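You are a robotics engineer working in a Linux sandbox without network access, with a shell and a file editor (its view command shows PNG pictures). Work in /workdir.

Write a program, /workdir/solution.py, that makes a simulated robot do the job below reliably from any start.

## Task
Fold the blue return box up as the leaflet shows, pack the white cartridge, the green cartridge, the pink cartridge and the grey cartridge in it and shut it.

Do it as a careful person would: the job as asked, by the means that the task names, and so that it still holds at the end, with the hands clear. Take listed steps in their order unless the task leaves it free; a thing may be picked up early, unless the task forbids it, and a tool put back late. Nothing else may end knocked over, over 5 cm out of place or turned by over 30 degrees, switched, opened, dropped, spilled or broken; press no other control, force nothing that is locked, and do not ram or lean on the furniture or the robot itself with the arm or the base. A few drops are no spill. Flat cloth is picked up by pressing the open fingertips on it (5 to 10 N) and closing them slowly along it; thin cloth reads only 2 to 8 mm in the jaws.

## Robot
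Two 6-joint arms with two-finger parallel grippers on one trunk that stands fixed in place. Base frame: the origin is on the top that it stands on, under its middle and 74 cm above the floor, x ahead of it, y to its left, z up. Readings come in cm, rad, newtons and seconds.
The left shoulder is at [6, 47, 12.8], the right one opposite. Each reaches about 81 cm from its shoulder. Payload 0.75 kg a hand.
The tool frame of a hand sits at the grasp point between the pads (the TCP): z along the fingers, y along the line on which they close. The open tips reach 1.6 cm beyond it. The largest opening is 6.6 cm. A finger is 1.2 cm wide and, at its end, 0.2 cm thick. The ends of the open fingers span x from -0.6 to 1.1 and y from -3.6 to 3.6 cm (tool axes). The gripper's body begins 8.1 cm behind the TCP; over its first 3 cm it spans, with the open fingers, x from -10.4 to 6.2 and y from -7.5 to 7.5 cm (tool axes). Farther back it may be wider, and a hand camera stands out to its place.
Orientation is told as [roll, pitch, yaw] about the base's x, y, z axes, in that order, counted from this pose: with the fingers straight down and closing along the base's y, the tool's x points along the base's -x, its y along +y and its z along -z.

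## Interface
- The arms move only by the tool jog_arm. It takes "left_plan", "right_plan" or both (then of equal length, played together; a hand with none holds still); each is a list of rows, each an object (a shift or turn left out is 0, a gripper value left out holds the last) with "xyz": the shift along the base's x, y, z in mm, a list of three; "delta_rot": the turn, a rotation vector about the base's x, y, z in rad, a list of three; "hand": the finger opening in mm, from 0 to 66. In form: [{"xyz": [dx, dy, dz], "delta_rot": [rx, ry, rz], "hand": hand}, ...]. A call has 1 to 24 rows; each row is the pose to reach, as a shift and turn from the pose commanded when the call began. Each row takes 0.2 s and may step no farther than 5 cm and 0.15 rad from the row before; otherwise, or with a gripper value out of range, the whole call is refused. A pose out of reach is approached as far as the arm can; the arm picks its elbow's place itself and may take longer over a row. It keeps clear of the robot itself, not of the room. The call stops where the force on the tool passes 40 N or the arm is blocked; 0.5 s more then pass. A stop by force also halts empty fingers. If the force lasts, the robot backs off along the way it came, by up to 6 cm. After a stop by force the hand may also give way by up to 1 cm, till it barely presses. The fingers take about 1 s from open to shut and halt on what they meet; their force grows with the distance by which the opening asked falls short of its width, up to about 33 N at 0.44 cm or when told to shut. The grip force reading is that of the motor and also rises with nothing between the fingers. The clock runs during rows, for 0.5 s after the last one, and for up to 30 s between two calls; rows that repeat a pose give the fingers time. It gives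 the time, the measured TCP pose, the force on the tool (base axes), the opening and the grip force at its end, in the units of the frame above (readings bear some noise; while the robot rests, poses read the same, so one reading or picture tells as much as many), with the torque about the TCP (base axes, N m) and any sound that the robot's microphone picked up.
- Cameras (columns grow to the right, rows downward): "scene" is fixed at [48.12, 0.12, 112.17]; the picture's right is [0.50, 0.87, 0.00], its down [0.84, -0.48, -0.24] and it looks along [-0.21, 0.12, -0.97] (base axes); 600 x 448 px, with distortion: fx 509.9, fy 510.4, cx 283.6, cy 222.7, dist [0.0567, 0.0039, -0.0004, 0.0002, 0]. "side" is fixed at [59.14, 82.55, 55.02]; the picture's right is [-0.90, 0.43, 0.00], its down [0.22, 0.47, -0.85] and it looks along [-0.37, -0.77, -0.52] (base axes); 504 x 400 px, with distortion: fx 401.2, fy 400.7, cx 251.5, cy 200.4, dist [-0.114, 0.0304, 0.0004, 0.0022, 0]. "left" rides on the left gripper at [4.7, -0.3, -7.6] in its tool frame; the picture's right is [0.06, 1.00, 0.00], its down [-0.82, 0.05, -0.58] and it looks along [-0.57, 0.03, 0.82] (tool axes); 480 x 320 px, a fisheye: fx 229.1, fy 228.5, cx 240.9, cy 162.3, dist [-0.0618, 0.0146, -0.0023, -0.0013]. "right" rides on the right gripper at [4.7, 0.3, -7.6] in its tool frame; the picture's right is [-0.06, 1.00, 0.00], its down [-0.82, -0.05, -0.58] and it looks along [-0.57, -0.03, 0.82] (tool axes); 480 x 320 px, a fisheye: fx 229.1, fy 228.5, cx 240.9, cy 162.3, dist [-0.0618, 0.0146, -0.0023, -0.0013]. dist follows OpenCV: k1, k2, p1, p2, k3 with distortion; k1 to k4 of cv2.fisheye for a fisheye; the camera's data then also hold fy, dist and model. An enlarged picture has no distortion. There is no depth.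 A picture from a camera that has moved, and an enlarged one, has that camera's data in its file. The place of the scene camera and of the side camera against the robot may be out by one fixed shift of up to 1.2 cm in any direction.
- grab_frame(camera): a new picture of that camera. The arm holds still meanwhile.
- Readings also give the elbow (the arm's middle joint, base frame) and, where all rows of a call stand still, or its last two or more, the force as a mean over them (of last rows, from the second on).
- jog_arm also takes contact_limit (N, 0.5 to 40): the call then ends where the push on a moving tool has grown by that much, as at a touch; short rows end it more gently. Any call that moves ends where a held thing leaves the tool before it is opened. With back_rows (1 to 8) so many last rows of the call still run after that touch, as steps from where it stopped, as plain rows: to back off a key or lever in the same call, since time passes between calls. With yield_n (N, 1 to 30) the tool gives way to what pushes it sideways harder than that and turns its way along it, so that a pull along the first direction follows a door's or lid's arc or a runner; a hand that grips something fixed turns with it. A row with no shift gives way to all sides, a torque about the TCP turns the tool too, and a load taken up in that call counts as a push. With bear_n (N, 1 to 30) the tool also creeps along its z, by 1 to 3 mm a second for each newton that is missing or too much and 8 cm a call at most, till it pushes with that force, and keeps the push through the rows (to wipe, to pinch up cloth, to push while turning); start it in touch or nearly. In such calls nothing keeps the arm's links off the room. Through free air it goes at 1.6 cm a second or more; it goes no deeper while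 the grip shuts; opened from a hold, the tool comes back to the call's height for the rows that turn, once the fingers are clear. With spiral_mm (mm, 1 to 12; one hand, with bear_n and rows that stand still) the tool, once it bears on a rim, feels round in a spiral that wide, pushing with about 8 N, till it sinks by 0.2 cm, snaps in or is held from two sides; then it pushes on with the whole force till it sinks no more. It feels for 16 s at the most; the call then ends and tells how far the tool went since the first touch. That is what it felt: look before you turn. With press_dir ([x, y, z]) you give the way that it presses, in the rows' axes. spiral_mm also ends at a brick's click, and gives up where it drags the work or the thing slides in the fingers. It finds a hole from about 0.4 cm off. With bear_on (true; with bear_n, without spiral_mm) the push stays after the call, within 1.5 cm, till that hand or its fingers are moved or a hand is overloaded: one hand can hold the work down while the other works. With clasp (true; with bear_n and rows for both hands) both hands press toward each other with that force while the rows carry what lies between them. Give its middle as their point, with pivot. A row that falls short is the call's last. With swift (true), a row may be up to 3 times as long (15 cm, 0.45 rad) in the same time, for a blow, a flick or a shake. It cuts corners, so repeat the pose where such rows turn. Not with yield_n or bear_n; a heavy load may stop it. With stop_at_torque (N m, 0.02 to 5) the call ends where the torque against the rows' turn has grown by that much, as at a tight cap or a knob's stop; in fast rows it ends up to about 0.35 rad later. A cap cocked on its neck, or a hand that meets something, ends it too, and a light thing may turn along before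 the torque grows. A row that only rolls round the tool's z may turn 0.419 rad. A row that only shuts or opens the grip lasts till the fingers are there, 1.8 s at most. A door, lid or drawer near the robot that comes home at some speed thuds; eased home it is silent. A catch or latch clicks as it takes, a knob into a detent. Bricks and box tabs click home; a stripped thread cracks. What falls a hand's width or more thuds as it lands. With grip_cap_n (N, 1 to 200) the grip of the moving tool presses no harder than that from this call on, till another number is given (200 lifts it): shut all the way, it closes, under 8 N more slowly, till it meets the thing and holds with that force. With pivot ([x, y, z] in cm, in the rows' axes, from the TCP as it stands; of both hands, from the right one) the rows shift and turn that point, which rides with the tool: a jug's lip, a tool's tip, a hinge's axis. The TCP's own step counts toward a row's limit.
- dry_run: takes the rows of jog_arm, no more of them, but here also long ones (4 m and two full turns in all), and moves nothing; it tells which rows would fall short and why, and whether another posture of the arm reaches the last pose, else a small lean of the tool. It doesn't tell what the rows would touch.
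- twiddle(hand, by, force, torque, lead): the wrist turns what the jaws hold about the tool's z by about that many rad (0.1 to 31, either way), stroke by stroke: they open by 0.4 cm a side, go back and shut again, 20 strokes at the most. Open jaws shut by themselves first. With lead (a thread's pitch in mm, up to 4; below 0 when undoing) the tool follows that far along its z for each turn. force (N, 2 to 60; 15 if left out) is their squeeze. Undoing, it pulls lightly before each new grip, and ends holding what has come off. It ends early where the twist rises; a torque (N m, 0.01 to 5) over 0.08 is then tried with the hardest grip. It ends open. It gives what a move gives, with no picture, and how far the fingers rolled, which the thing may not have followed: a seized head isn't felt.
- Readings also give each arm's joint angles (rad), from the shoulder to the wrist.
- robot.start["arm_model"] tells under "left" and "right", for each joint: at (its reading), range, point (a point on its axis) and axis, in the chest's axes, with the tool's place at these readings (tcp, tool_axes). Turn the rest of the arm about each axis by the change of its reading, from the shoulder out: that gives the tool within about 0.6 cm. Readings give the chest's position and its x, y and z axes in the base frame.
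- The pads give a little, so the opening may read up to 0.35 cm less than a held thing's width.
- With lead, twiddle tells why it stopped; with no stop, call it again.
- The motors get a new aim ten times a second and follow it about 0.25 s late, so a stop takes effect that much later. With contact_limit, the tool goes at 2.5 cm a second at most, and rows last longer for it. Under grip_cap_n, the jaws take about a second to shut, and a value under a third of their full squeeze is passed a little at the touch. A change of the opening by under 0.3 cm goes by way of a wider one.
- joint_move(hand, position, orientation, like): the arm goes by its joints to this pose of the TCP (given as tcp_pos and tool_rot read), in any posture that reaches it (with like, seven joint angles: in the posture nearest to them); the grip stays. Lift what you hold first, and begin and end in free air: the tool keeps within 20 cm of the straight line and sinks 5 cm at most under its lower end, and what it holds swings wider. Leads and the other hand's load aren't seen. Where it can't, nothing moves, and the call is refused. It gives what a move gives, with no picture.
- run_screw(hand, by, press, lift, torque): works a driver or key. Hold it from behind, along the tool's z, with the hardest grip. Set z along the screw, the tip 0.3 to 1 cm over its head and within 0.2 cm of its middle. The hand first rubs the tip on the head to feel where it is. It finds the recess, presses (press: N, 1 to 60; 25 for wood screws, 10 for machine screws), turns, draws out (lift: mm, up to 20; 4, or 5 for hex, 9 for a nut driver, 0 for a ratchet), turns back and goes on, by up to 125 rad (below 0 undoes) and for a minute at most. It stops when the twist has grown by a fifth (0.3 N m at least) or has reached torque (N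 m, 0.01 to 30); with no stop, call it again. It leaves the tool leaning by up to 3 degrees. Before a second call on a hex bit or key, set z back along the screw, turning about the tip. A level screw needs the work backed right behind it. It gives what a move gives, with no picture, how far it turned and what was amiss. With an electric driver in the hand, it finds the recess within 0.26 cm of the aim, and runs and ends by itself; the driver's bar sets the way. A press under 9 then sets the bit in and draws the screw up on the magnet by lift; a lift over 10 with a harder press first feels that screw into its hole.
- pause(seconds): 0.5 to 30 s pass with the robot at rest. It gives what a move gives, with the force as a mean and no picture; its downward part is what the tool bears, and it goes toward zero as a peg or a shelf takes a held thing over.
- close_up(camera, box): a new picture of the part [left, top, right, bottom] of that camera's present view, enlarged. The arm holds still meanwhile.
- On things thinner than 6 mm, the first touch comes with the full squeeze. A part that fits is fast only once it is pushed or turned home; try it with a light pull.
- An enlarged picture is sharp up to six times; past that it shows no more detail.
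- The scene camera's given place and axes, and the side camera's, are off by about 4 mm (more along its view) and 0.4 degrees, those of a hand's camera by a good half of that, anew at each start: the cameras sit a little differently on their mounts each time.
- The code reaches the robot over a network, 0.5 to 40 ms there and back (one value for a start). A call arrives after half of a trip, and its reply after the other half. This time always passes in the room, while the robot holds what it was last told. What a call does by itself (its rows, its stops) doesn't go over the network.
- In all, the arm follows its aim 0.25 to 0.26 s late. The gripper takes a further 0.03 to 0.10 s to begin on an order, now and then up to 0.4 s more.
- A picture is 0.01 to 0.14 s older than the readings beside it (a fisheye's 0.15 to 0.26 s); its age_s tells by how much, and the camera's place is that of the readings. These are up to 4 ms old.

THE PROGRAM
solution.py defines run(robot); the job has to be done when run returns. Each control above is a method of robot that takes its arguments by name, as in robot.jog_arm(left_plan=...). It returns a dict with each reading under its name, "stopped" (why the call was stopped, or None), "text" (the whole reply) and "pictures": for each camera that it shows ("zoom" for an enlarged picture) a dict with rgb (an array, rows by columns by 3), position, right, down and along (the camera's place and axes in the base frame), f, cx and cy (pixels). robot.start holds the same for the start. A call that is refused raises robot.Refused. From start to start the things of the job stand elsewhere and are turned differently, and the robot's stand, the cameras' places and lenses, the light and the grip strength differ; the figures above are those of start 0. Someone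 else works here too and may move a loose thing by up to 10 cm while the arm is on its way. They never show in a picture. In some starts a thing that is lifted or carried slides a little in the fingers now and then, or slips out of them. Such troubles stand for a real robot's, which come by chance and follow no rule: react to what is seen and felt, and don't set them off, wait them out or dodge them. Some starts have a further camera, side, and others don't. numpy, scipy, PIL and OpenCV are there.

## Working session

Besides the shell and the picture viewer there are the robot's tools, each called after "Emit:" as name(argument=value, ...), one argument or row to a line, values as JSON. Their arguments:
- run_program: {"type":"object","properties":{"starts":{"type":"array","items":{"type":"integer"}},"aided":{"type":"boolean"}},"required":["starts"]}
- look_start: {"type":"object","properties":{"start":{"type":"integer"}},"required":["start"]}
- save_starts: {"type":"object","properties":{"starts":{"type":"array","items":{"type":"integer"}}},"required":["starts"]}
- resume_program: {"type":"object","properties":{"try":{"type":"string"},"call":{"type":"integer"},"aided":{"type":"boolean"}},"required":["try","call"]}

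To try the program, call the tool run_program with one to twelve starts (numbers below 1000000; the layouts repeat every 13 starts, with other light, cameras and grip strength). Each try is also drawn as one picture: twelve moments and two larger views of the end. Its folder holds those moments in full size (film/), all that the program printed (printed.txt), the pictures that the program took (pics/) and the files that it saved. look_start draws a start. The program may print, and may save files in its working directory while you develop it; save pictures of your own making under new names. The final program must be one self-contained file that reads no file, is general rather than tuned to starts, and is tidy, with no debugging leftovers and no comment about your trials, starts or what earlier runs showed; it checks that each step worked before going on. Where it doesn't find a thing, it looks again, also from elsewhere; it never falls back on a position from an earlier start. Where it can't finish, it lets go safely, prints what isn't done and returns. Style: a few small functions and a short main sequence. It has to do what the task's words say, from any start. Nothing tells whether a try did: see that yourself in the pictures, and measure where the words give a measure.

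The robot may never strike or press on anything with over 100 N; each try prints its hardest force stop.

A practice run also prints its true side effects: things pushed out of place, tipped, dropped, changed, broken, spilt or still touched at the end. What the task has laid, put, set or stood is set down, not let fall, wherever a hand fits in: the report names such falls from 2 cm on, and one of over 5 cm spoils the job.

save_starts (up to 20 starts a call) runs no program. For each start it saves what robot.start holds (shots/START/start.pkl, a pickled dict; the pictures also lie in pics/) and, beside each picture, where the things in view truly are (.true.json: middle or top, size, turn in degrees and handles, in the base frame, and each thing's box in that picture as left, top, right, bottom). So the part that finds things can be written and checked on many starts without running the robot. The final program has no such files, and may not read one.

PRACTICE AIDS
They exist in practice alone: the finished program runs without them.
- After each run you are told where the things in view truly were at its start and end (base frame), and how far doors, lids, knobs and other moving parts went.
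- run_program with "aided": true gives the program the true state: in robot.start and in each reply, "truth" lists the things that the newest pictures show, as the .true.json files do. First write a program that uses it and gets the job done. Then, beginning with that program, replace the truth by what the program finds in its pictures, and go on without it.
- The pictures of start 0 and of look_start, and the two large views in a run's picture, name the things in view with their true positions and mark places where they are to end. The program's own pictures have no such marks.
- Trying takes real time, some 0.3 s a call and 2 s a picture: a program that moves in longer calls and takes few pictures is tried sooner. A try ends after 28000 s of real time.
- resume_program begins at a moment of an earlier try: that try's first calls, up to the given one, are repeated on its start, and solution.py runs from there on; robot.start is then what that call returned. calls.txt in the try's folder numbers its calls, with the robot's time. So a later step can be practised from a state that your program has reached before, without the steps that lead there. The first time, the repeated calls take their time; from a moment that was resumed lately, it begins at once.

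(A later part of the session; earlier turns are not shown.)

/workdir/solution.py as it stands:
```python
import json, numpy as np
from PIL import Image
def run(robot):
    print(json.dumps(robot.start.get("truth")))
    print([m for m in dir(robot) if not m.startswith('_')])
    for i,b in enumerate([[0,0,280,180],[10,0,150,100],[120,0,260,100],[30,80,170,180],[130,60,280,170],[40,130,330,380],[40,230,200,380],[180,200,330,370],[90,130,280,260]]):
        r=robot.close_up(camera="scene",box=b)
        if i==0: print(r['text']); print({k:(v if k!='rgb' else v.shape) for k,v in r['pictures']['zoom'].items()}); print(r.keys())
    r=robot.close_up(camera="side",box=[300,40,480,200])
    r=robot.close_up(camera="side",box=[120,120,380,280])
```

Emit:
run_program(
  starts=[4],
  aided=true,
)

```text
start 4: the program ran to its end; ended at 0 s after 11 calls; force stops 0; side effects: none; picture: runs/002_start4/film.png
truly, at the start (base frame, cm): blue return box middle [24.5, -1.9, 0.2], turned 71.0 degrees; white cartridge middle [17.7, 34.9, 1.5], turned -85.0 degrees; blue return box inside top [24.1, -1.8, 0.3], turned 71.0 degrees; green cartridge middle [24.4, 35.1, 1.5], turned -91.0 degrees; pink cartridge middle [31.1, 35.3, 1.5], turned -85.0 degrees; grey cartridge middle [37.8, 35.5, 1.5], turned -91.0 degrees; small filter tray middle [27.7, 35.2, 0.6], turned -88.0 degrees; blue return box right inner wall middle [31.4, 17.8, 0.2], turned to 0.0 degrees (shut 90.0, open 0.0); blue return box right wall top middle [30.3, 14.6, 0.2], turned to 0.0 degrees (shut 90.0, open 0.0); blue return box right outer wall middle [29.1, 11.3, 0.2], turned to 0.0 degrees (shut 90.0, open 0.0); blue return box right back ear middle [19.8, 14.0, 0.2],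 turned to 0.0 degrees (shut 90.0, open 0.0); blue return box left front ear middle [29.1, -17.8, 0.2], turned to -0.0 degrees (shut 90.0, open 0.0); blue return box right front ear middle [38.1, 7.6, 0.2], turned to -0.0 degrees (shut 90.0, open 0.0); blue return box right lid wing middle [10.0, 16.0, 0.2], turned to 0.0 degrees (shut 90.0, open 0.0); blue return box left inner wall middle [17.5, -21.7, 0.2], turned to 0.0 degrees (shut 90.0, open 0.0); blue return box left wall top middle [18.7, -18.4, 0.2], turned to 0.0 degrees (shut 90.0, open 0.0)
truly, at the end (base frame, cm): blue return box middle [24.5, -1.9, 0.2], turned 71.0 degrees; white cartridge middle [17.7, 34.9, 1.5], turned -85.0 degrees; blue return box inside top [24.1, -1.8, 0.3], turned 71.0 degrees; green cartridge middle [24.4, 35.1, 1.5], turned -91.0 degrees; pink cartridge middle [31.1, 35.3, 1.5], turned -85.0 degrees; grey cartridge middle [37.8, 35.5, 1.5], turned -91.0 degrees; small filter tray middle [27.7, 35.2, 0.6], turned -88.0 degrees; blue return box right inner wall middle [31.4, 17.8, 0.2], turned to 0.0 degrees (shut 90.0, open 0.0); blue return box right wall top middle [30.3, 14.6, 0.2], turned to 0.0 degrees (shut 90.0, open 0.0); blue return box right outer wall middle [29.1, 11.3, 0.2], turned to 0.0 degrees (shut 90.0, open 0.0); blue return box right back ear middle [19.8, 14.0, 0.2], turned to 0.0 degrees (shut 90.0, open 0.0); blue return box left front ear middle [29.1, -17.8, 0.2], turned to -0.0 degrees (shut 90.0, open 0.0); blue return box right front ear middle [38.1, 7.6, 0.2], turned to -0.0 degrees (shut 90.0, open 0.0); blue return box right lid wing middle [10.0, 16.0, 0.2], turned to 0.0 degrees (shut 90.0, open 0.0); blue return box left inner wall middle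 [17.5, -21.7, 0.2], turned to 0.0 degrees (shut 90.0, open 0.0); blue return box left wall top middle [18.7, -18.4, 0.2], turned to 0.0 degrees (shut 90.0, open 0.0)
truly, parts that move: blue return box right inner wall turns from 90 (shut) to 0 (open) degrees: 0 at the start, 0 to 0 on the way, 0 at the end; blue return box right wall top turns from 90 (shut) to 0 (open) degrees: 0 at the start, 0 to 0 on the way, 0 at the end; blue return box right outer wall turns from 90 (shut) to 0 (open) degrees: 0 at the start, 0 to 0 on the way, 0 at the end; blue return box right back ear turns from 90 (shut) to 0 (open) degrees: 0 at the start, 0 to 0 on the way, 0 at the end; blue return box left front ear turns from 90 (shut) to 0 (open) degrees: -0 at the start, -0 to -0 on the way, -0 at the end; blue return box right front ear turns from 90 (shut) to 0 (open) degrees: -0 at the start, -0 to -0 on the way, -0 at the end; blue return box right lid wing turns from 90 (shut) to 0 (open) degrees: 0 at the start, 0 to 0 on the way, 0 at the end; blue return box left inner wall turns from 90 (shut) to 0 (open) degrees: 0 at the start, 0 to 0 on the way, 0 at the end
e": [5.5, 3.5, 2.1], "yaw": -91.0, "tilt": 0, "foot_top_z": [0.4, 2.5]}, {"name": "small filter tray", "centre": [27.7, 35.2, 0.6], "size": [13.0, 28.0, 1.1], "yaw": -88.0, "tilt": 0, "foot_top_z": [0.0, 1.1]}, {"name": "blue return box right inner wall", "centre": [31.4, 17.8, 0.2], "handles": [[32.2, 20.0, 0.2]], "moves": "turns", "axis": [0.94, -0.33, 0.0], "pivot": [30.4, 14.9, 0.2], "now": 0.0, "shut_open": [90.0, 0.0]}, {"name": "blue return box right wall top", "centre": [30.3, 14.6, 0.2], "moves": "turns", "axis": [0.94, -0.33, 0.0], "pivot": [30.2, 14.2, 0.2], "now": 0.0, "shut_open": [90.0, 0.0]}, {"name":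 "blue return box right outer wall", "centre": [29.1, 11.3, 0.2], "moves": "turns", "axis": [0.94, -0.33, 0.0], "pivot": [28.1, 8.3, 0.2], "now": 0.0, "shut_open": [90.0, 0.0]}, {"name": "blue return box right back ear", "centre": [19.8, 14.0, 0.2], "handles": [[21.0, 16.2, 0.2]], "moves": "turns", "axis": [0.94, -0.33, 0.0], "pivot": [18.6, 11.3, 0.2], "now": 0.0, "shut_open": [90.0, 0.0]}, {"name": "blue return box left front ear", "centre": [29.1, -17.8, 0.2], "handles": [[27.9, -20.0, 0.2]], "moves": "turns", "axis": [-0.94, 0.33, 0.0], "pivot": [30.3, -15.1, 0.2], "now": -0.0, "shut_open": [90.0, 0.0]}, {"name": "blue return box right front ear", "centre": [38.1, 7.6, 0.2], "handles": [[38.5, 10.0, 0.2]], "moves": "turns", "axis": [0.94, -0.33, 0.0], "pivot": [37.3, 4.7, 0.2], "now": -0.0, "shut_open": [90.0, 0.0]}, {"name": "blue return box right lid wing", "centre": [10.0, 16.0, 0.2], "handles": [[9.4, 18.5, 0.2]], "moves": "turns", "axis": [0.94, -0.33, 0.0], "pivot": [9.5, 13.6, 0.2], "now": 0.0, "shut_open": [90.0, 0.0]}, {"name": "blue return box left inner wall", "centre": [17.5, -21.7, 0.2], "handles": [[16.8, -23.8, 0.2]], "moves": "turns", "axis": [-0.94, 0.33, 0.0], "pivot": [18.6, -18.7, 0.2], "now": 0.0, "shut_open": [90.0, 0.0]}, {"name": "blue return box left wall top", "centre": [18.7, -18.4, 0.2], "moves": "turns", "axis": [-0.94, 0.33, 0.0], "pivot": [18.8, -18.1, 0.2], "now": 0.0, "shut_open": [90.0, 0.0]}]
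['Refused', 'start']
2.17 times; it has an f, cx and cy of its own
{'position': array([ 65.  ,  -0.24, 107.21]), 'right': array([0.4077, 0.9131, 0.    ]), 'down': array([ 0.8246, -0.3681, -0.4295]), 'along': array([-0.3922,  0.1751, -0.903 ]), 'f': 1303.2, 'cx': 607.6, 'cy': 505.2, 'age_s': 0.043, 'rgb': (447, 600, 3)}
dict_keys(['stopped', 'text', '2.17 times; it has an f, cx and cy of its own', 'truth', 'pictures'])
```

```bash
cd /workdir; ls -R runs/002_start4; cat runs/002_start4/calls.txt; cd runs/002_start4/pics; python3 -c "
import cv2,glob,numpy as np
fs=sorted(glob.glob('*zoom.png')); print(fs)
ims=[cv2.imread(f) for f in fs]
print([i.shape for i in ims])
def pad(i):
    o=np.zeros((460,610,3),np.uint8); o[:i.shape[0],:i.shape[1]]=i[:460,:610]; return o
ims=[pad(i) for i in ims]+[np.zeros((460,610,3),np.uint8)]
cv2.imwrite('/workdir/view/a.png',np.vstack([np.hstack(ims[0:3]),np.hstack(ims[3:6])]))
cv2.imwrite('/workdir/view/b.png',np.vstack([np.hstack(ims[6:9]),np.hstack(ims[9:12])]))
"
```

```text
runs/002_start4:
calls.txt
film
film.png
pics
printed.txt
solution.py

runs/002_start4/film:
00_0s.png
01_0s.png
02_0s.png
03_0s.png
04_0s.png
05_0s.png
06_0s.png
07_0s.png
08_0s.png
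09_0s.png
10_0s.png
11_0s.png

runs/002_start4/pics:
000_left.json
000_left.png
000_right.json
000_right.png
000_scene.json
000_scene.png
000_side.json
000_side.png
001_zoom.json
001_zoom.png
002_zoom.json
002_zoom.png
003_zoom.json
003_zoom.png
004_zoom.json
004_zoom.png
005_zoom.json
005_zoom.png
006_zoom.json
006_zoom.png
007_zoom.json
007_zoom.png
008_zoom.json
008_zoom.png
009_zoom.json
009_zoom.png
010_zoom.json
010_zoom.png
011_zoom.json
011_zoom.png
1 0.0 s close_up
2 0.1 s close_up
3 0.1 s close_up
4 0.2 s close_up
5 0.2 s close_up
6 0.2 s close_up
7 0.3 s close_up
8 0.3 s close_up
9 0.3 s close_up
10 0.4 s close_up
11 0.4 s close_up
['001_zoom.png', '002_zoom.png', '003_zoom.png', '004_zoom.png', '005_zoom.png', '006_zoom.png', '007_zoom.png', '008_zoom.png', '009_zoom.png', '010_zoom.png', '011_zoom.png']
[(447, 600, 3), (447, 600, 3), (447, 600, 3), (447, 600, 3), (447, 600, 3), (447, 600, 3), (447, 600, 3), (447, 600, 3), (447, 600, 3), (396, 504, 3), (396, 504, 3)]
```

View /workdir/view/a.png

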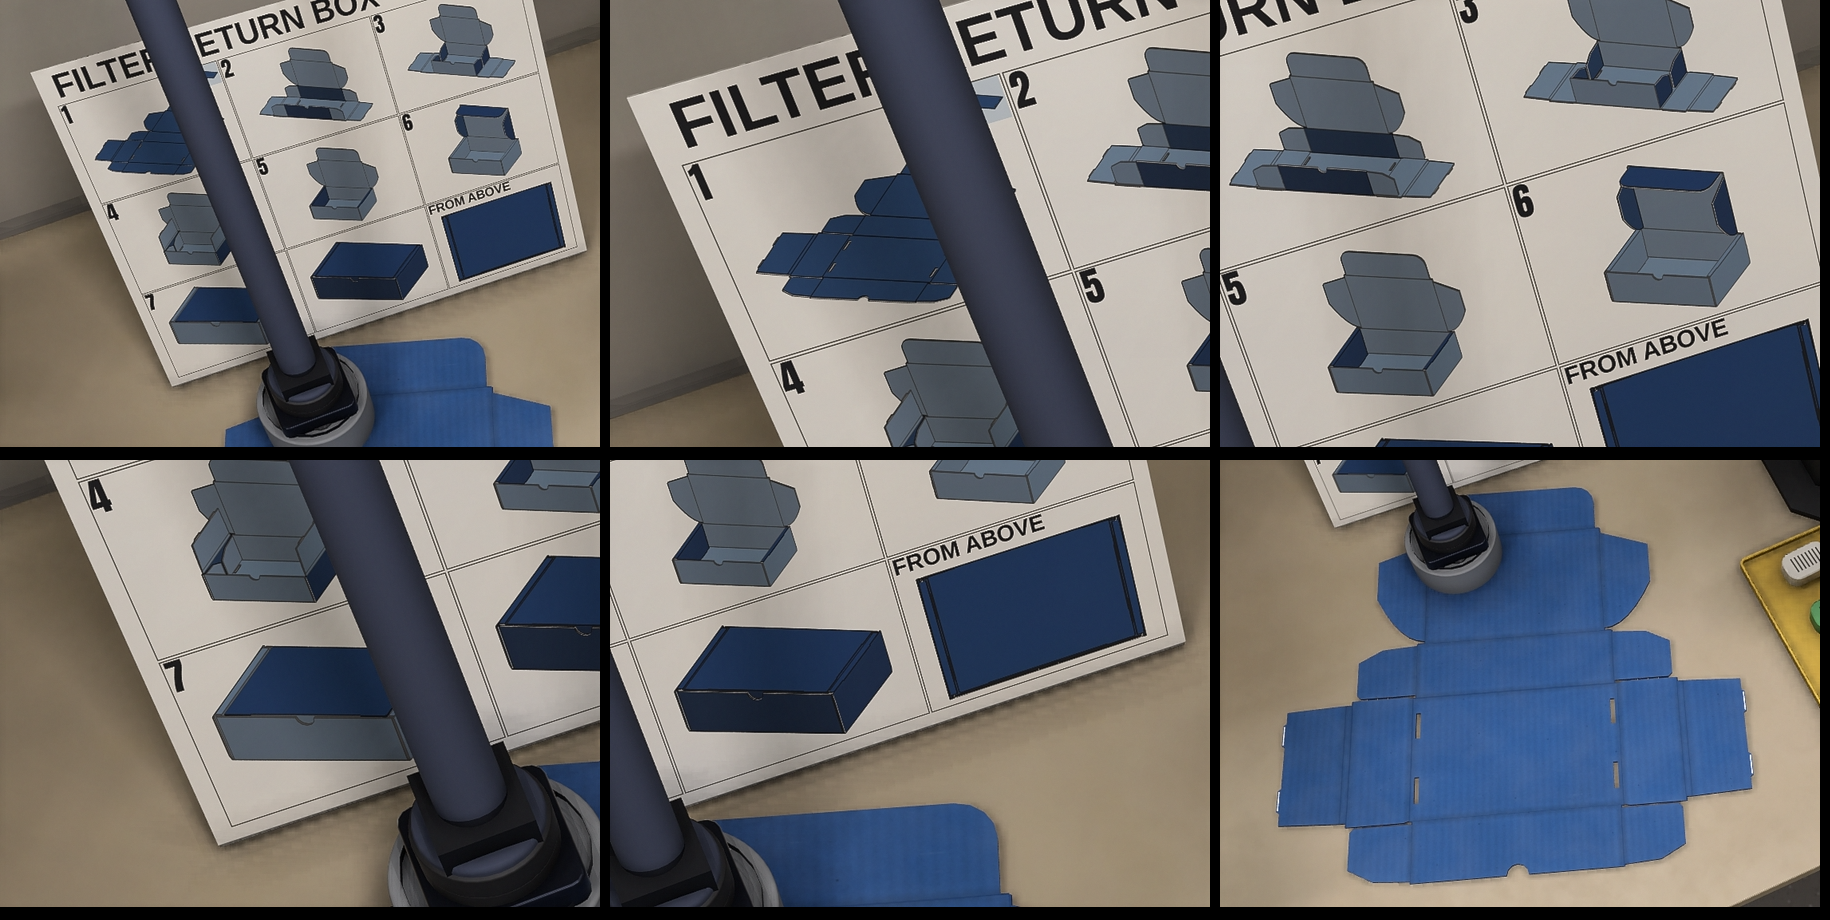

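View /workdir/view/b.png

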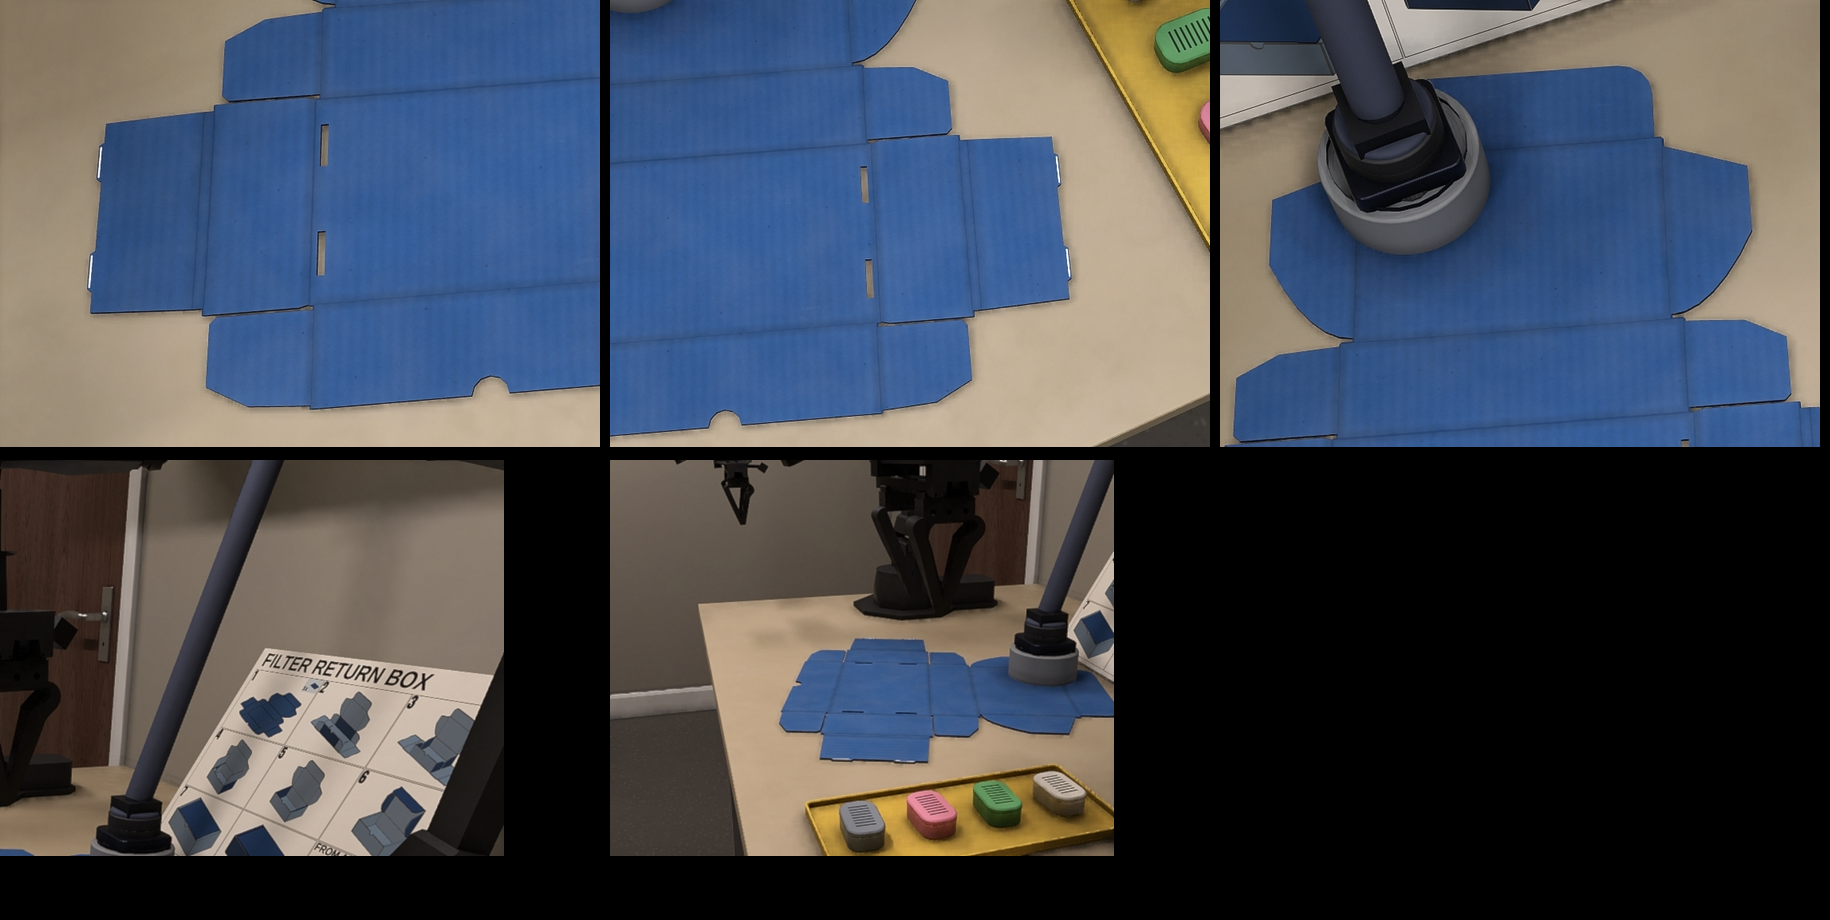

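View /workdir/runs/002_start4/film.png

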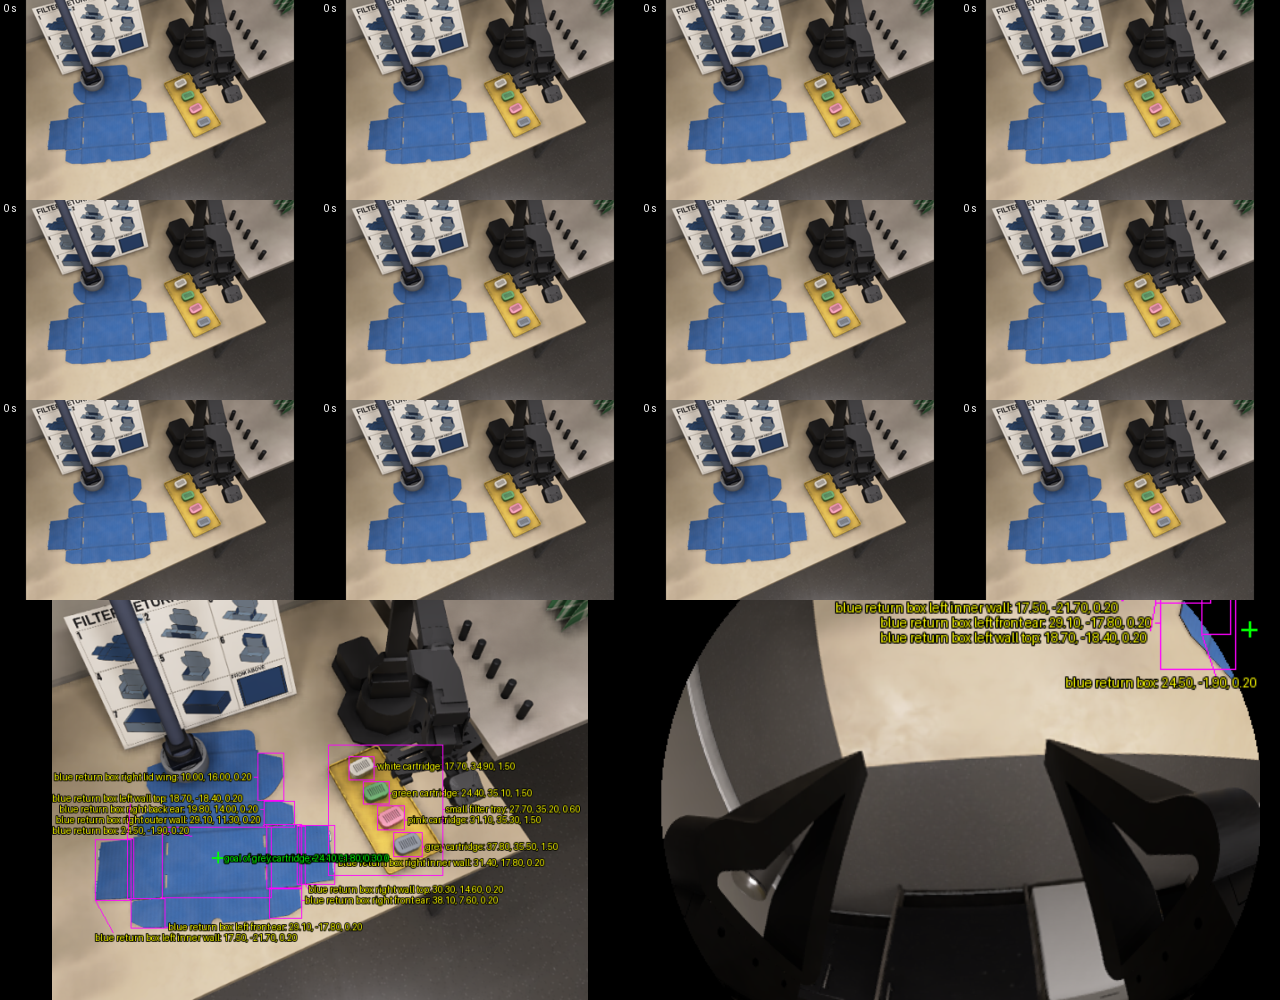

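```bash
cd /workdir; mkdir -p dev; cat > dev/util.py <<'EOF'
import json, cv2, numpy as np, glob
def load(path):
    p=json.load(open(path+'.json'))
    for k in ('position','right','down','along','dist'):
        if k in p: p[k]=np.array(p[k],float)
    p['rgb']=cv2.imread(path+'.png')[:,:,::-1].copy()
    return p
def project(p,X):
    X=np.asarray(X,float); d=X-p['position']
    x,y,z=d@p['right'],d@p['down'],d@p['along']
    m=p.get('model')
    if m=='fisheye':
        r=np.hypot(x,y)+1e-9; th=np.arctan2(r,z); k=p['dist']
        td=th*(1+k[0]*th**2+k[1]*th**4+k[2]*th**6+k[3]*th**8)
        a,b=x/r*td,y/r*td
    else:
        a,b=x/z,y/z
        if m=='radial':
            k1,k2,p1,p2,k3=p['dist']; r2=a*a+b*b; s=1+k1*r2+k2*r2*r2+k3*r2**3
            a,b=a*s+2*p1*a*b+p2*(r2+2*a*a), b*s+p1*(r2+2*b*b)+2*p2*a*b
    return np.stack([p['f']*a+p['cx'],p.get('fy',p['f'])*b+p['cy']],-1)
def ray(p,uv):
    uv=np.asarray(uv,float).reshape(-1,1,2)
    K=np.array([[p['f'],0,p['cx']],[0,p.get('fy',p['f']),p['cy']],[0,0,1]])
    m=p.get('model')
    if m=='fisheye': n=cv2.fisheye.undistortPoints(uv,K,np.array(p['dist']))
    else: n=cv2.undistortPoints(uv,K,np.array(p['dist']) if m=='radial' else None)
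    n=n.reshape(-1,2)
    d=n[:,:1]*p['right']+n[:,1:]*p['down']+p['along']
    return d/np.linalg.norm(d,axis=1,keepdims=True)
def tri(ps,uvs):
    A=np.zeros((3,3));b=np.zeros(3)
    for p,uv in zip(ps,uvs):
        d=ray(p,uv)[0];M=np.eye(3)-np.outer(d,d);A+=M;b+=M@p['position']
    return np.linalg.solve(A,b)
def mont(ims,cols,size=None,labels=None):
    h=max(i.shape[0] for i in ims);w=max(i.shape[1] for i in ims)
    out=[]
    for k,i in enumerate(ims):
        o=np.zeros((h,w,3),np.uint8);o[:i.shape[0],:i.shape[1]]=i
        if size: o=cv2.resize(o,(size,int(h*size/w)),interpolation=cv2.INTER_AREA)
        if labels: cv2.putText(o,str(labels[k]),(4,16),0,0.55,(0,255,255),2)
        out.append(o)
    while len(out)%cols: out.append(out[0]*0)
    return np.vstack([np.hstack(out[r:r+cols]) for r in range(0,len(out),cols)])
EOF
cat > dev/rect.py <<'EOF'
from util import *
R='/workdir/runs/002_start4/pics/'
c=np.array([24.45,-1.9,0.3]); a=np.arctan2(0.945,0.328)
U=np.array([np.cos(a),np.sin(a),0]); V=np.array([-np.sin(a),np.cos(a),0])
S=25
us=np.arange(-26*S,26*S)/S; vs=np.arange(34*S,-15*S,-1)/S
uu,vv=np.meshgrid(us,vs)
X=c+uu[...,None]*U+vv[...,None]*V
out=np.zeros(uu.shape+(3,),np.uint8)
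for n in ['006','009','007','008']:
    p=load(R+n+'_zoom'); uv=project(p,X).astype(np.float32)
    im=cv2.remap(p['rgb'],uv[...,0],uv[...,1],cv2.INTER_CUBIC)
    m=(uv[...,0]>2)&(uv[...,0]<597)&(uv[...,1]>2)&(uv[...,1]<444)
    out[m]=im[m]
out=out[:,:,::-1].copy()
for u in range(-25,26,5):
    x=int((u+26)*S); cv2.line(out,(x,0),(x,out.shape[0]),(0,0,255),1); cv2.putText(out,str(u),(x+2,12),0,.5,(0,0,255))
for v in range(-15,35,5):
    y=int((34-v)*S); cv2.line(out,(0,y),(out.shape[1],y),(0,0,255),1); cv2.putText(out,str(v),(2,y-2),0,.5,(0,0,255))
cv2.imwrite('/workdir/view/a.png',out)
# mast
s=load(R+'011_zoom'); t=load(R+'009_zoom')
print(tri([s,t],[(1043-610,655-460),(1403-1220,165)]))
for uv in [(1043-610,684-460)]:
    d=ray(s,uv)[0]
    for z in (0,1,2,3): print(z,s['position']+d*(z-s['position'][2])/d[2])
d=ray(t,(1403-1220,253))[0]
for z in (0,1,2,3): print(z,t['position']+d*(z-t['position'][2])/d[2])
EOF
cd dev; python3 rect.py; python3 -c "import mujoco; print(mujoco.__version__)"
```

```text
[-0.21446365 -0.36572599  3.93382629]
0 [0.00409144 1.14708113 0.        ]
1 [1.44527689 3.58313938 1.        ]
2 [2.88646234 6.01919763 2.        ]
3 [4.32764778 8.45525588 3.        ]
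0 [ 3.70382709 -2.49430281  0.        ]
1 [ 4.27556642 -2.47327583  1.        ]
2 [ 4.84730574 -2.45224884  2.        ]
3 [ 5.41904506 -2.43122186  3.        ]
3.10.0
```

View /workdir/view/a.png

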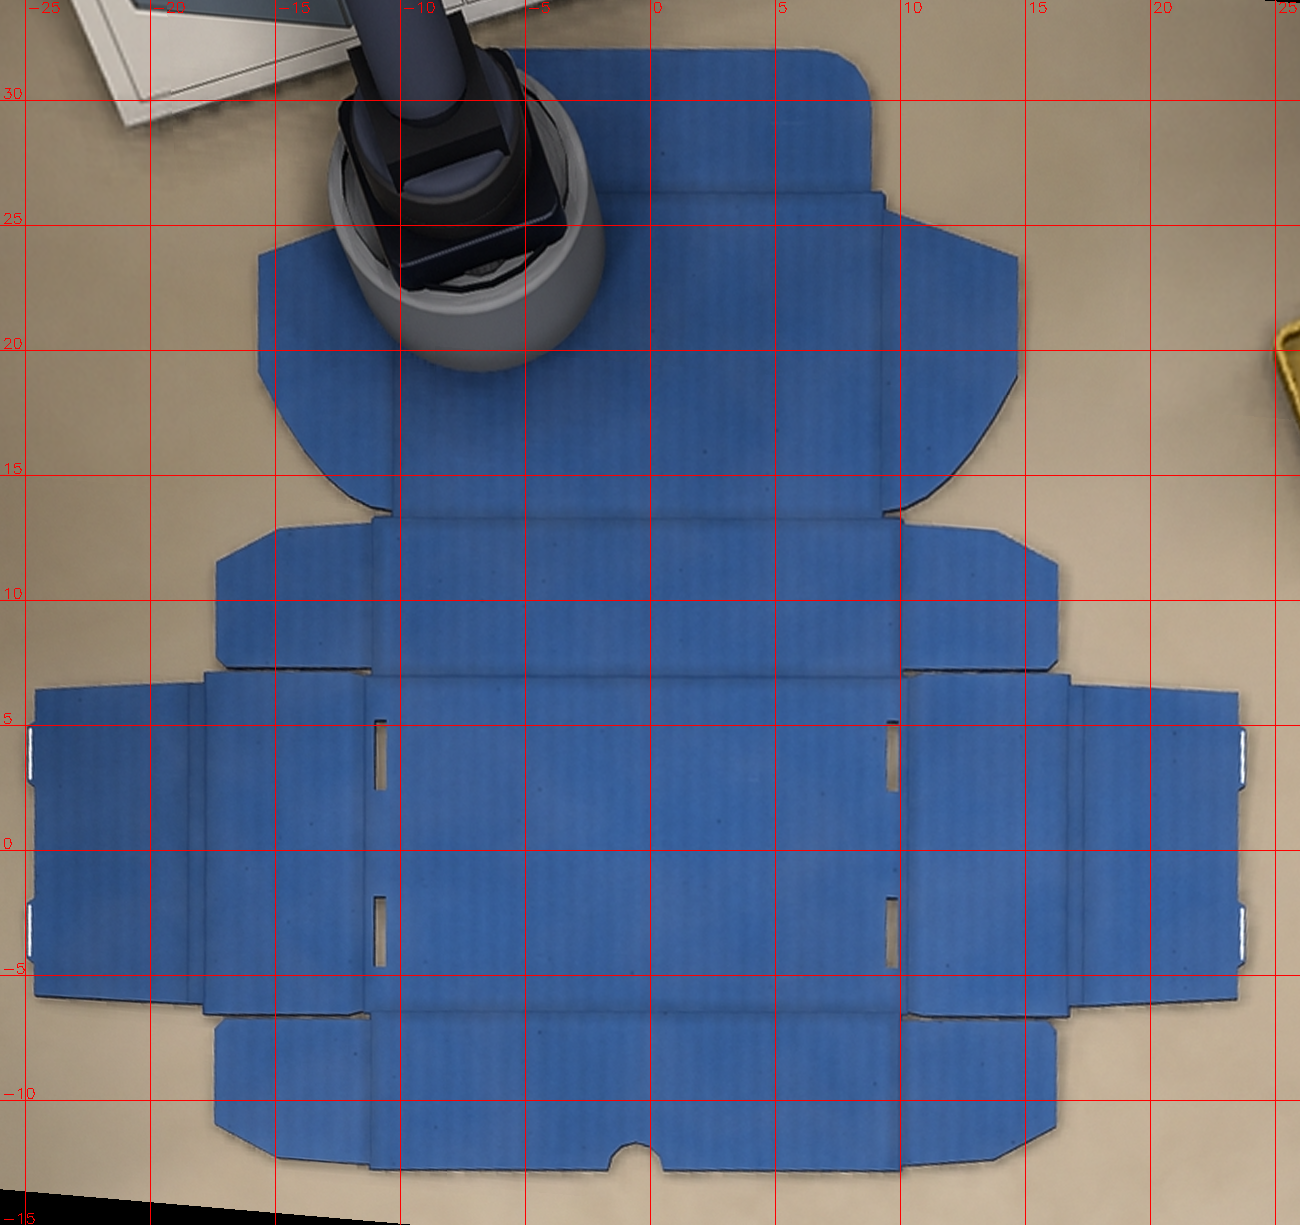

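```bash
cd /workdir
cat > dev/lib.py <<'EOF'
import json, pickle, numpy as np, cv2
from scipy.spatial.transform import Rotation as Rot
np.set_printoptions(precision=2, suppress=True, linewidth=200)
R0 = np.diag([-1., 1., -1.])
SIDES = ("left", "right")
Z = np.array([0, 0, 1.])
def unit(v):
    v = np.asarray(v, float); return v / np.linalg.norm(v)
def rv(v): return Rot.from_rotvec(v).as_matrix()
def logR(R): return Rot.from_matrix(R).as_rotvec()
def frame(z, y):
    z = unit(z); y = unit(np.asarray(y, float) - z * (z @ y)); return np.column_stack([np.cross(y, z), y, z])
class Bot:
    def __init__(s, robot):
        s.r = robot; s.last = robot.start; s.n = 0; s.log = []
        s.truth = {}; s.note(robot.start)
        s.cmd = {h: s.pose(h) for h in SIDES}
    def note(s, r):
        for t in r.get("truth") or []: s.truth[t["name"].replace("blue return ", "")] = t
        if "left_tcp_pos" in r: s.last = r
        return r
    def call(s, name, **kw):
        s.n += 1
        r = getattr(s.r, name)(**kw)
        s.log.append((s.n, name, kw, {k: v for k, v in r.items() if k != "pictures"}))
        return s.note(r)
    def save(s): pickle.dump(s.log, open("log.pkl", "wb"))
    def pose(s, h):
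        return np.array(s.last[h + "_tcp_pos"]), Rot.from_euler("xyz", s.last[h + "_tool_rot"]).as_matrix() @ R0
    def rows(s, paths, **kw):
        n = len(next(iter(paths.values())))
        for i in range(0, n, 24):
            args = {}
            for h, path in paths.items():
                p0, Q0 = s.cmd[h]
                args[h + "_plan"] = [dict(xyz=((p - p0) * 10).tolist(), delta_rot=logR(Q @ Q0.T).tolist(), **({} if g is None else {"hand": g * 10.})) for p, Q, g in path[i:i + 24]]
            r = s.call("jog_arm", **args, **kw)
            for h, path in paths.items(): s.cmd[h] = path[i:i + 24][-1][:2]
            if r["stopped"]:
                print("STOP", s.n, r["stopped"])
                for h in paths: s.cmd[h] = s.pose(h)
                break
        return r
    def seg(s, a, b, g, step=3., turn=.13, n=None):
        w = logR(b[1] @ a[1].T)
        n = n or max(1, int(np.ceil(max(np.linalg.norm(b[0] - a[0]) / step, np.linalg.norm(w) / turn))))
        return [(a[0] + (b[0] - a[0]) * k / n, rv(w * k / n) @ a[1], g) for k in range(1, n + 1)]
    def go(s, h, p, R=None, g=None, step=3., n=None, **kw):
        R = s.cmd[h][1] if R is None else R
        return s.rows({h: s.seg(s.cmd[h], (np.array(p, float), R), g, step, n=n)}, **kw)
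    def show(s, h, tag=""):
        p, R = s.pose(h); c, C = s.cmd[h]
        print(s.n, tag, h, "p", p, "err", p - c, "rot", np.degrees(logR(R @ C.T)), "F", s.last[h + "_ft_force"], "gap", s.last[h + "_finger_gap"], "t", s.last["t"])
    def zoom(s, cam, X, half):
        p = s.r.start["pictures"].get(cam) or s.cams[cam]
        d = np.array(X) - p["position"]; z = d @ p["along"]
        u, v = p["f"] * (d @ p["right"]) / z + p["cx"], p["f"] * (d @ p["down"]) / z + p["cy"]
        k = p["f"] * half / z
        return s.call("close_up", camera=cam, box=[int(u - k), int(v - k * .75), int(u + k), int(v + k * .75)])
EOF
cat > dev/mk.sh <<'EOF'
#!/bin/bash
cd /workdir/dev; cat lib.py $(for a in "$@"; do echo $a.py; done) > ../solution.py; python3 -m py_compile ../solution.py
EOF
chmod +x dev/mk.sh
cat > dev/e1.py <<'EOF'
def run(robot):
    b = Bot(robot)
    t = b.truth["box"]; c = np.array(t["centre"]); c[2] = 0; a = np.radians(t["yaw"])
    U = np.array([np.cos(a), np.sin(a), 0]); V = np.cross(Z, U)
    B = lambda u, v, z: c + u * U + v * V + z * Z
    h = "right"
    r = b.go("left", [30, 45, 30]); b.show("left")
    r = b.go(h, B(-5, 0, 20), frame(-Z, V)); b.show(h); print(r["text"]); print(list(r.get("pictures", {})))
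    b.call("grab_frame", camera=h)
    r = b.go(h, B(-5, 0, 10)); b.show(h)
    b.call("grab_frame", camera=h)
    r = b.go(h, B(-5, 0, 5), g=0); b.show(h)
    b.go(h, B(-5, 0, 5), g=0, n=4); b.show(h)
    b.call("grab_frame", camera=h)
    b.zoom("side", b.pose(h)[0], 7); b.zoom("scene", b.pose(h)[0], 12)
    for z in (4, 3, 2.5, 2, 1.5, 1, .5, 0):
        b.go(h, B(-5, 0, z), n=3); b.show(h)
    b.zoom("side", b.pose(h)[0], 7)
    b.go(h, B(-5, -4, 0), n=10); b.show(h)
    b.call("grab_frame", camera="scene"); print(b.truth["box"])
    b.go(h, B(-5, -4, 8), g=6.6, n=8); b.show(h)
    b.zoom("side", b.pose(h)[0], 9)
    r = b.go(h, B(-5, -4, -1), n=12, contact_limit=4); b.show(h); print(r["text"])
    r = b.go(h, b.cmd[h][0], n=3); b.show(h)
    r = b.go(h, b.cmd[h][0], n=6, bear_n=8); b.show(h); print(r["text"])
    r = b.go(h, b.cmd[h][0] + 8 * Z); b.show(h)
    r = b.call("dry_run", right_plan=[dict(xyz=((np.array([0, 0, 15]) - b.cmd[h][0]) * 10).tolist())]); print(r["text"])
    b.save()
EOF
dev/mk.sh e1
```

```text
(no output)
```

Emit:
run_program(
  starts=[4],
  aided=true,
)

```text
start 4: the program ran to its end; ended at 27 s after 28 calls; force stops 0; side effects: none; picture: runs/003_start4/film.png
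truly, at the start (base frame, cm): blue return box middle [24.5, -1.9, 0.2], turned 71.0 degrees; white cartridge middle [17.7, 34.9, 1.5], turned -85.0 degrees; blue return box inside top [24.1, -1.8, 0.3], turned 71.0 degrees; green cartridge middle [24.4, 35.1, 1.5], turned -91.0 degrees; pink cartridge middle [31.1, 35.3, 1.5], turned -85.0 degrees; grey cartridge middle [37.8, 35.5, 1.5], turned -91.0 degrees; small filter tray middle [27.7, 35.2, 0.6], turned -88.0 degrees; blue return box right inner wall middle [31.4, 17.8, 0.2], turned to 0.0 degrees (shut 90.0, open 0.0); blue return box right wall top middle [30.3, 14.6, 0.2], turned to 0.0 degrees (shut 90.0, open 0.0); blue return box right outer wall middle [29.1, 11.3, 0.2], turned to 0.0 degrees (shut 90.0, open 0.0); blue return box right back ear middle [19.8, 14.0, 0.2], turned to 0.0 degrees (shut 90.0, open 0.0); blue return box left front ear middle [29.1, -17.8, 0.2], turned to -0.0 degrees (shut 90.0, open 0.0); blue return box right front ear middle [38.1, 7.6, 0.2], turned to -0.0 degrees (shut 90.0, open 0.0); blue return box right lid wing middle [10.0, 16.0, 0.2], turned to 0.0 degrees (shut 90.0, open 0.0); blue return box left inner wall middle [17.5, -21.7, 0.2], turned to 0.0 degrees (shut 90.0, open 0.0); blue return box left wall top middle [18.7, -18.4, 0.2], turned to 0.0 degrees (shut 90.0, open 0.0)
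truly, at the end (base frame, cm): blue return box middle [26.1, -2.3, 0.2], turned 71.0 degrees; white cartridge middle [17.7, 34.9, 1.5], turned -85.0 degrees; blue return box inside top [25.8, -2.2, 0.3], turned 71.0 degrees; green cartridge middle [24.4, 35.1, 1.5], turned -91.0 degrees; pink cartridge middle [31.1, 35.3, 1.5], turned -85.0 degrees; grey cartridge middle [37.8, 35.5, 1.5], turned -91.0 degrees; blue return box left outer wall middle [21.6, -15.6, 0.2], turned to 0.0 degrees (shut 90.0, open 0.0); blue return box front wall middle [35.4, -5.5, 0.2], turned to 0.2 degrees (shut 90.0, open 0.0); blue return box left front ear middle [30.9, -18.2, 0.2], turned to 0.0 degrees (shut 90.0, open 0.0); blue return box left wall top middle [20.4, -18.9, 0.2], turned to -0.0 degrees (shut 90.0, open 0.0); blue return box back wall middle [16.9, 0.9, 0.2], turned to -0.0 degrees (shut 90.0, open 0.0); blue return box left back ear middle [12.6, -11.9, 0.2], turned to 0.1 degrees (shut 90.0, open 0.0); blue return box left inner wall middle [19.3, -22.1, 0.2], turned to -0.0 degrees (shut 90.0, open 0.0); blue return box right outer wall middle [30.7, 10.9, 0.2], turned to 0.1 degrees (shut 90.0, open 0.0); blue return box right front ear middle [39.7, 7.3, 0.2], turned to 0.0 degrees (shut 90.0, open 0.0); blue return box lid middle [7.8, 4.0, 0.2], turned to 0.0 degrees (shut 90.0, open 0.0)
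truly, parts that move: blue return box right inner wall turns from 90 (shut) to 0 (open) degrees: 0 at the start, 0 to 0 on the way, 0 at the end; blue return box right wall top turns from 90 (shut) to 0 (open) degrees: 0 at the start, 0 to 0 on the way, 0 at the end; blue return box right outer wall turns from 90 (shut) to 0 (open) degrees: 0 at the start, 0 to 0.1 on the way, 0.1 at the end; blue return box right back ear turns from 90 (shut) to 0 (open) degrees: 0 at the start, 0 to 0 on the way, 0 at the end; blue return box left front ear turns from 90 (shut) to 0 (open) degrees: -0 at the start, -0 to -0 on the way, 0 at the end; blue return box right front ear turns from 90 (shut) to 0 (open) degrees: -0 at the start, -0 to -0 on the way, 0 at the end; blue return box right lid wing turns from 90 (shut) to 0 (open) degrees: 0 at the start, 0 to 0 on the way, 0 at the end; blue return box left inner wall turns from 90 (shut) to 0 (open) degrees: 0 at the start, 0 to 0 on the way, -0 at the end
2 (right hand): the force on the tool changed by as much as was asked; the commanded pose now lies on the row's line, as far along as the tool got
24  right p [26.41 -8.38  6.34] err [0. 0. 0.] rot [0. 0. 0.] F [-1.9, -4.7, -1.4] gap 6.58 t 23.4
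t: 23.4
left_tcp_pos: [30.32, 44.94, 29.74]
left_tool_rot: [-0.002, 0.012, 0.0]
left_ft_force: [-2.6, -2.0, -3.1]
left_wrist_torque: [0.06, -0.25, 0.04]
left_finger_gap: 6.59
left_finger_force: 0.1
left_joint angles: [0.082, -0.347, 0.0, 1.693, 0.002, 1.806, 0.082]
left_elbow: [1.32, 47.18, 42.93]
right_tcp_pos: [26.41, -8.38, 6.34]
right_tool_rot: [0.007, 0.035, 1.24]
right_ft_force: [-1.9, -4.7, -1.4]
right_wrist_torque: [0.25, -0.19, 0.04]
right_finger_gap: 6.58
right_finger_force: 0.0
right_joint angles: [1.084, 0.389, 0.0, 1.593, 0.002, 1.196, -0.157]
right_elbow: [13.87, -32.06, 38.29]
right joints allow a turn about the tool's z of: [3.142, -2.793]
chest position: [0.0, -0.0, 12.79]
chest axes: [[1.0, 0.0, 0.0], [0.0, 1.0, 0.0], [0.0, 0.0, 1.0]]
stopped in row 2 (right hand): the force on the tool changed by as much as was asked; the commanded pose now lies on the row's line, as far along as the tool got
25  right p [26.41 -8.37  6.35] err [0.   0.01 0.01] rot [0. 0. 0.] F [-2.6, -4.3, -1.9] gap 6.58 t 24.6
26  right p [26.49 -8.25  5.15] err [ 0.08  0.13 -1.19] rot [ 0.72 -0.37 -0.05] F [1.9, 3.9, 5.5] gap 6.58 t 26.3
t: 26.3
left_tcp_pos: [30.32, 44.95, 29.75]
left_tool_rot: [-0.002, 0.012, 0.0]
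left_ft_force: [-2.5, -1.0, -2.3]
left_mean force: [-2.51, -0.86, -2.66]
left_wrist_torque: [0.1, -0.22, 0.04]
left_finger_gap: 6.59
left_finger_force: 0.1
left_joint angles: [0.082, -0.347, 0.0, 1.693, 0.003, 1.808, 0.082]
left_elbow: [1.32, 47.18, 42.93]
right_tcp_pos: [26.49, -8.25, 5.15]
right_tool_rot: [0.005, 0.021, 1.239]
right_ft_force: [1.9, 3.9, 5.5]
right_mean force: [0.67, 1.83, 3.9]
right_wrist_torque: [-0.29, 0.1, 0.04]
right_finger_gap: 6.58
right_finger_force: 0.0
right_joint angles: [1.084, 0.401, 0.0, 1.616, 0.002, 1.147, -0.157]
right_elbow: [13.75, -31.83, 38.01]
right joints allow a turn about the tool's z of: [3.142, -2.793]
chest position: [0.0, -0.0, 12.79]
chest axes: [[1.0, 0.0, 0.0], [0.0, 1.0, 0.0], [0.0, 0.0, 1.0]]
27  right p [26.33 -8.59 11.03] err [-0.08 -0.21 -3.31] rot [-1.59  0.85 -0.07] F [-0.5, -1.4, -6.8] gap 6.58 t 27.4
right hand would fall short: row 1 (row 1: the arm would meet the robot's body; short by 5.9 cm and 0.0 rad; no clear posture reaches the last pose from here)
```

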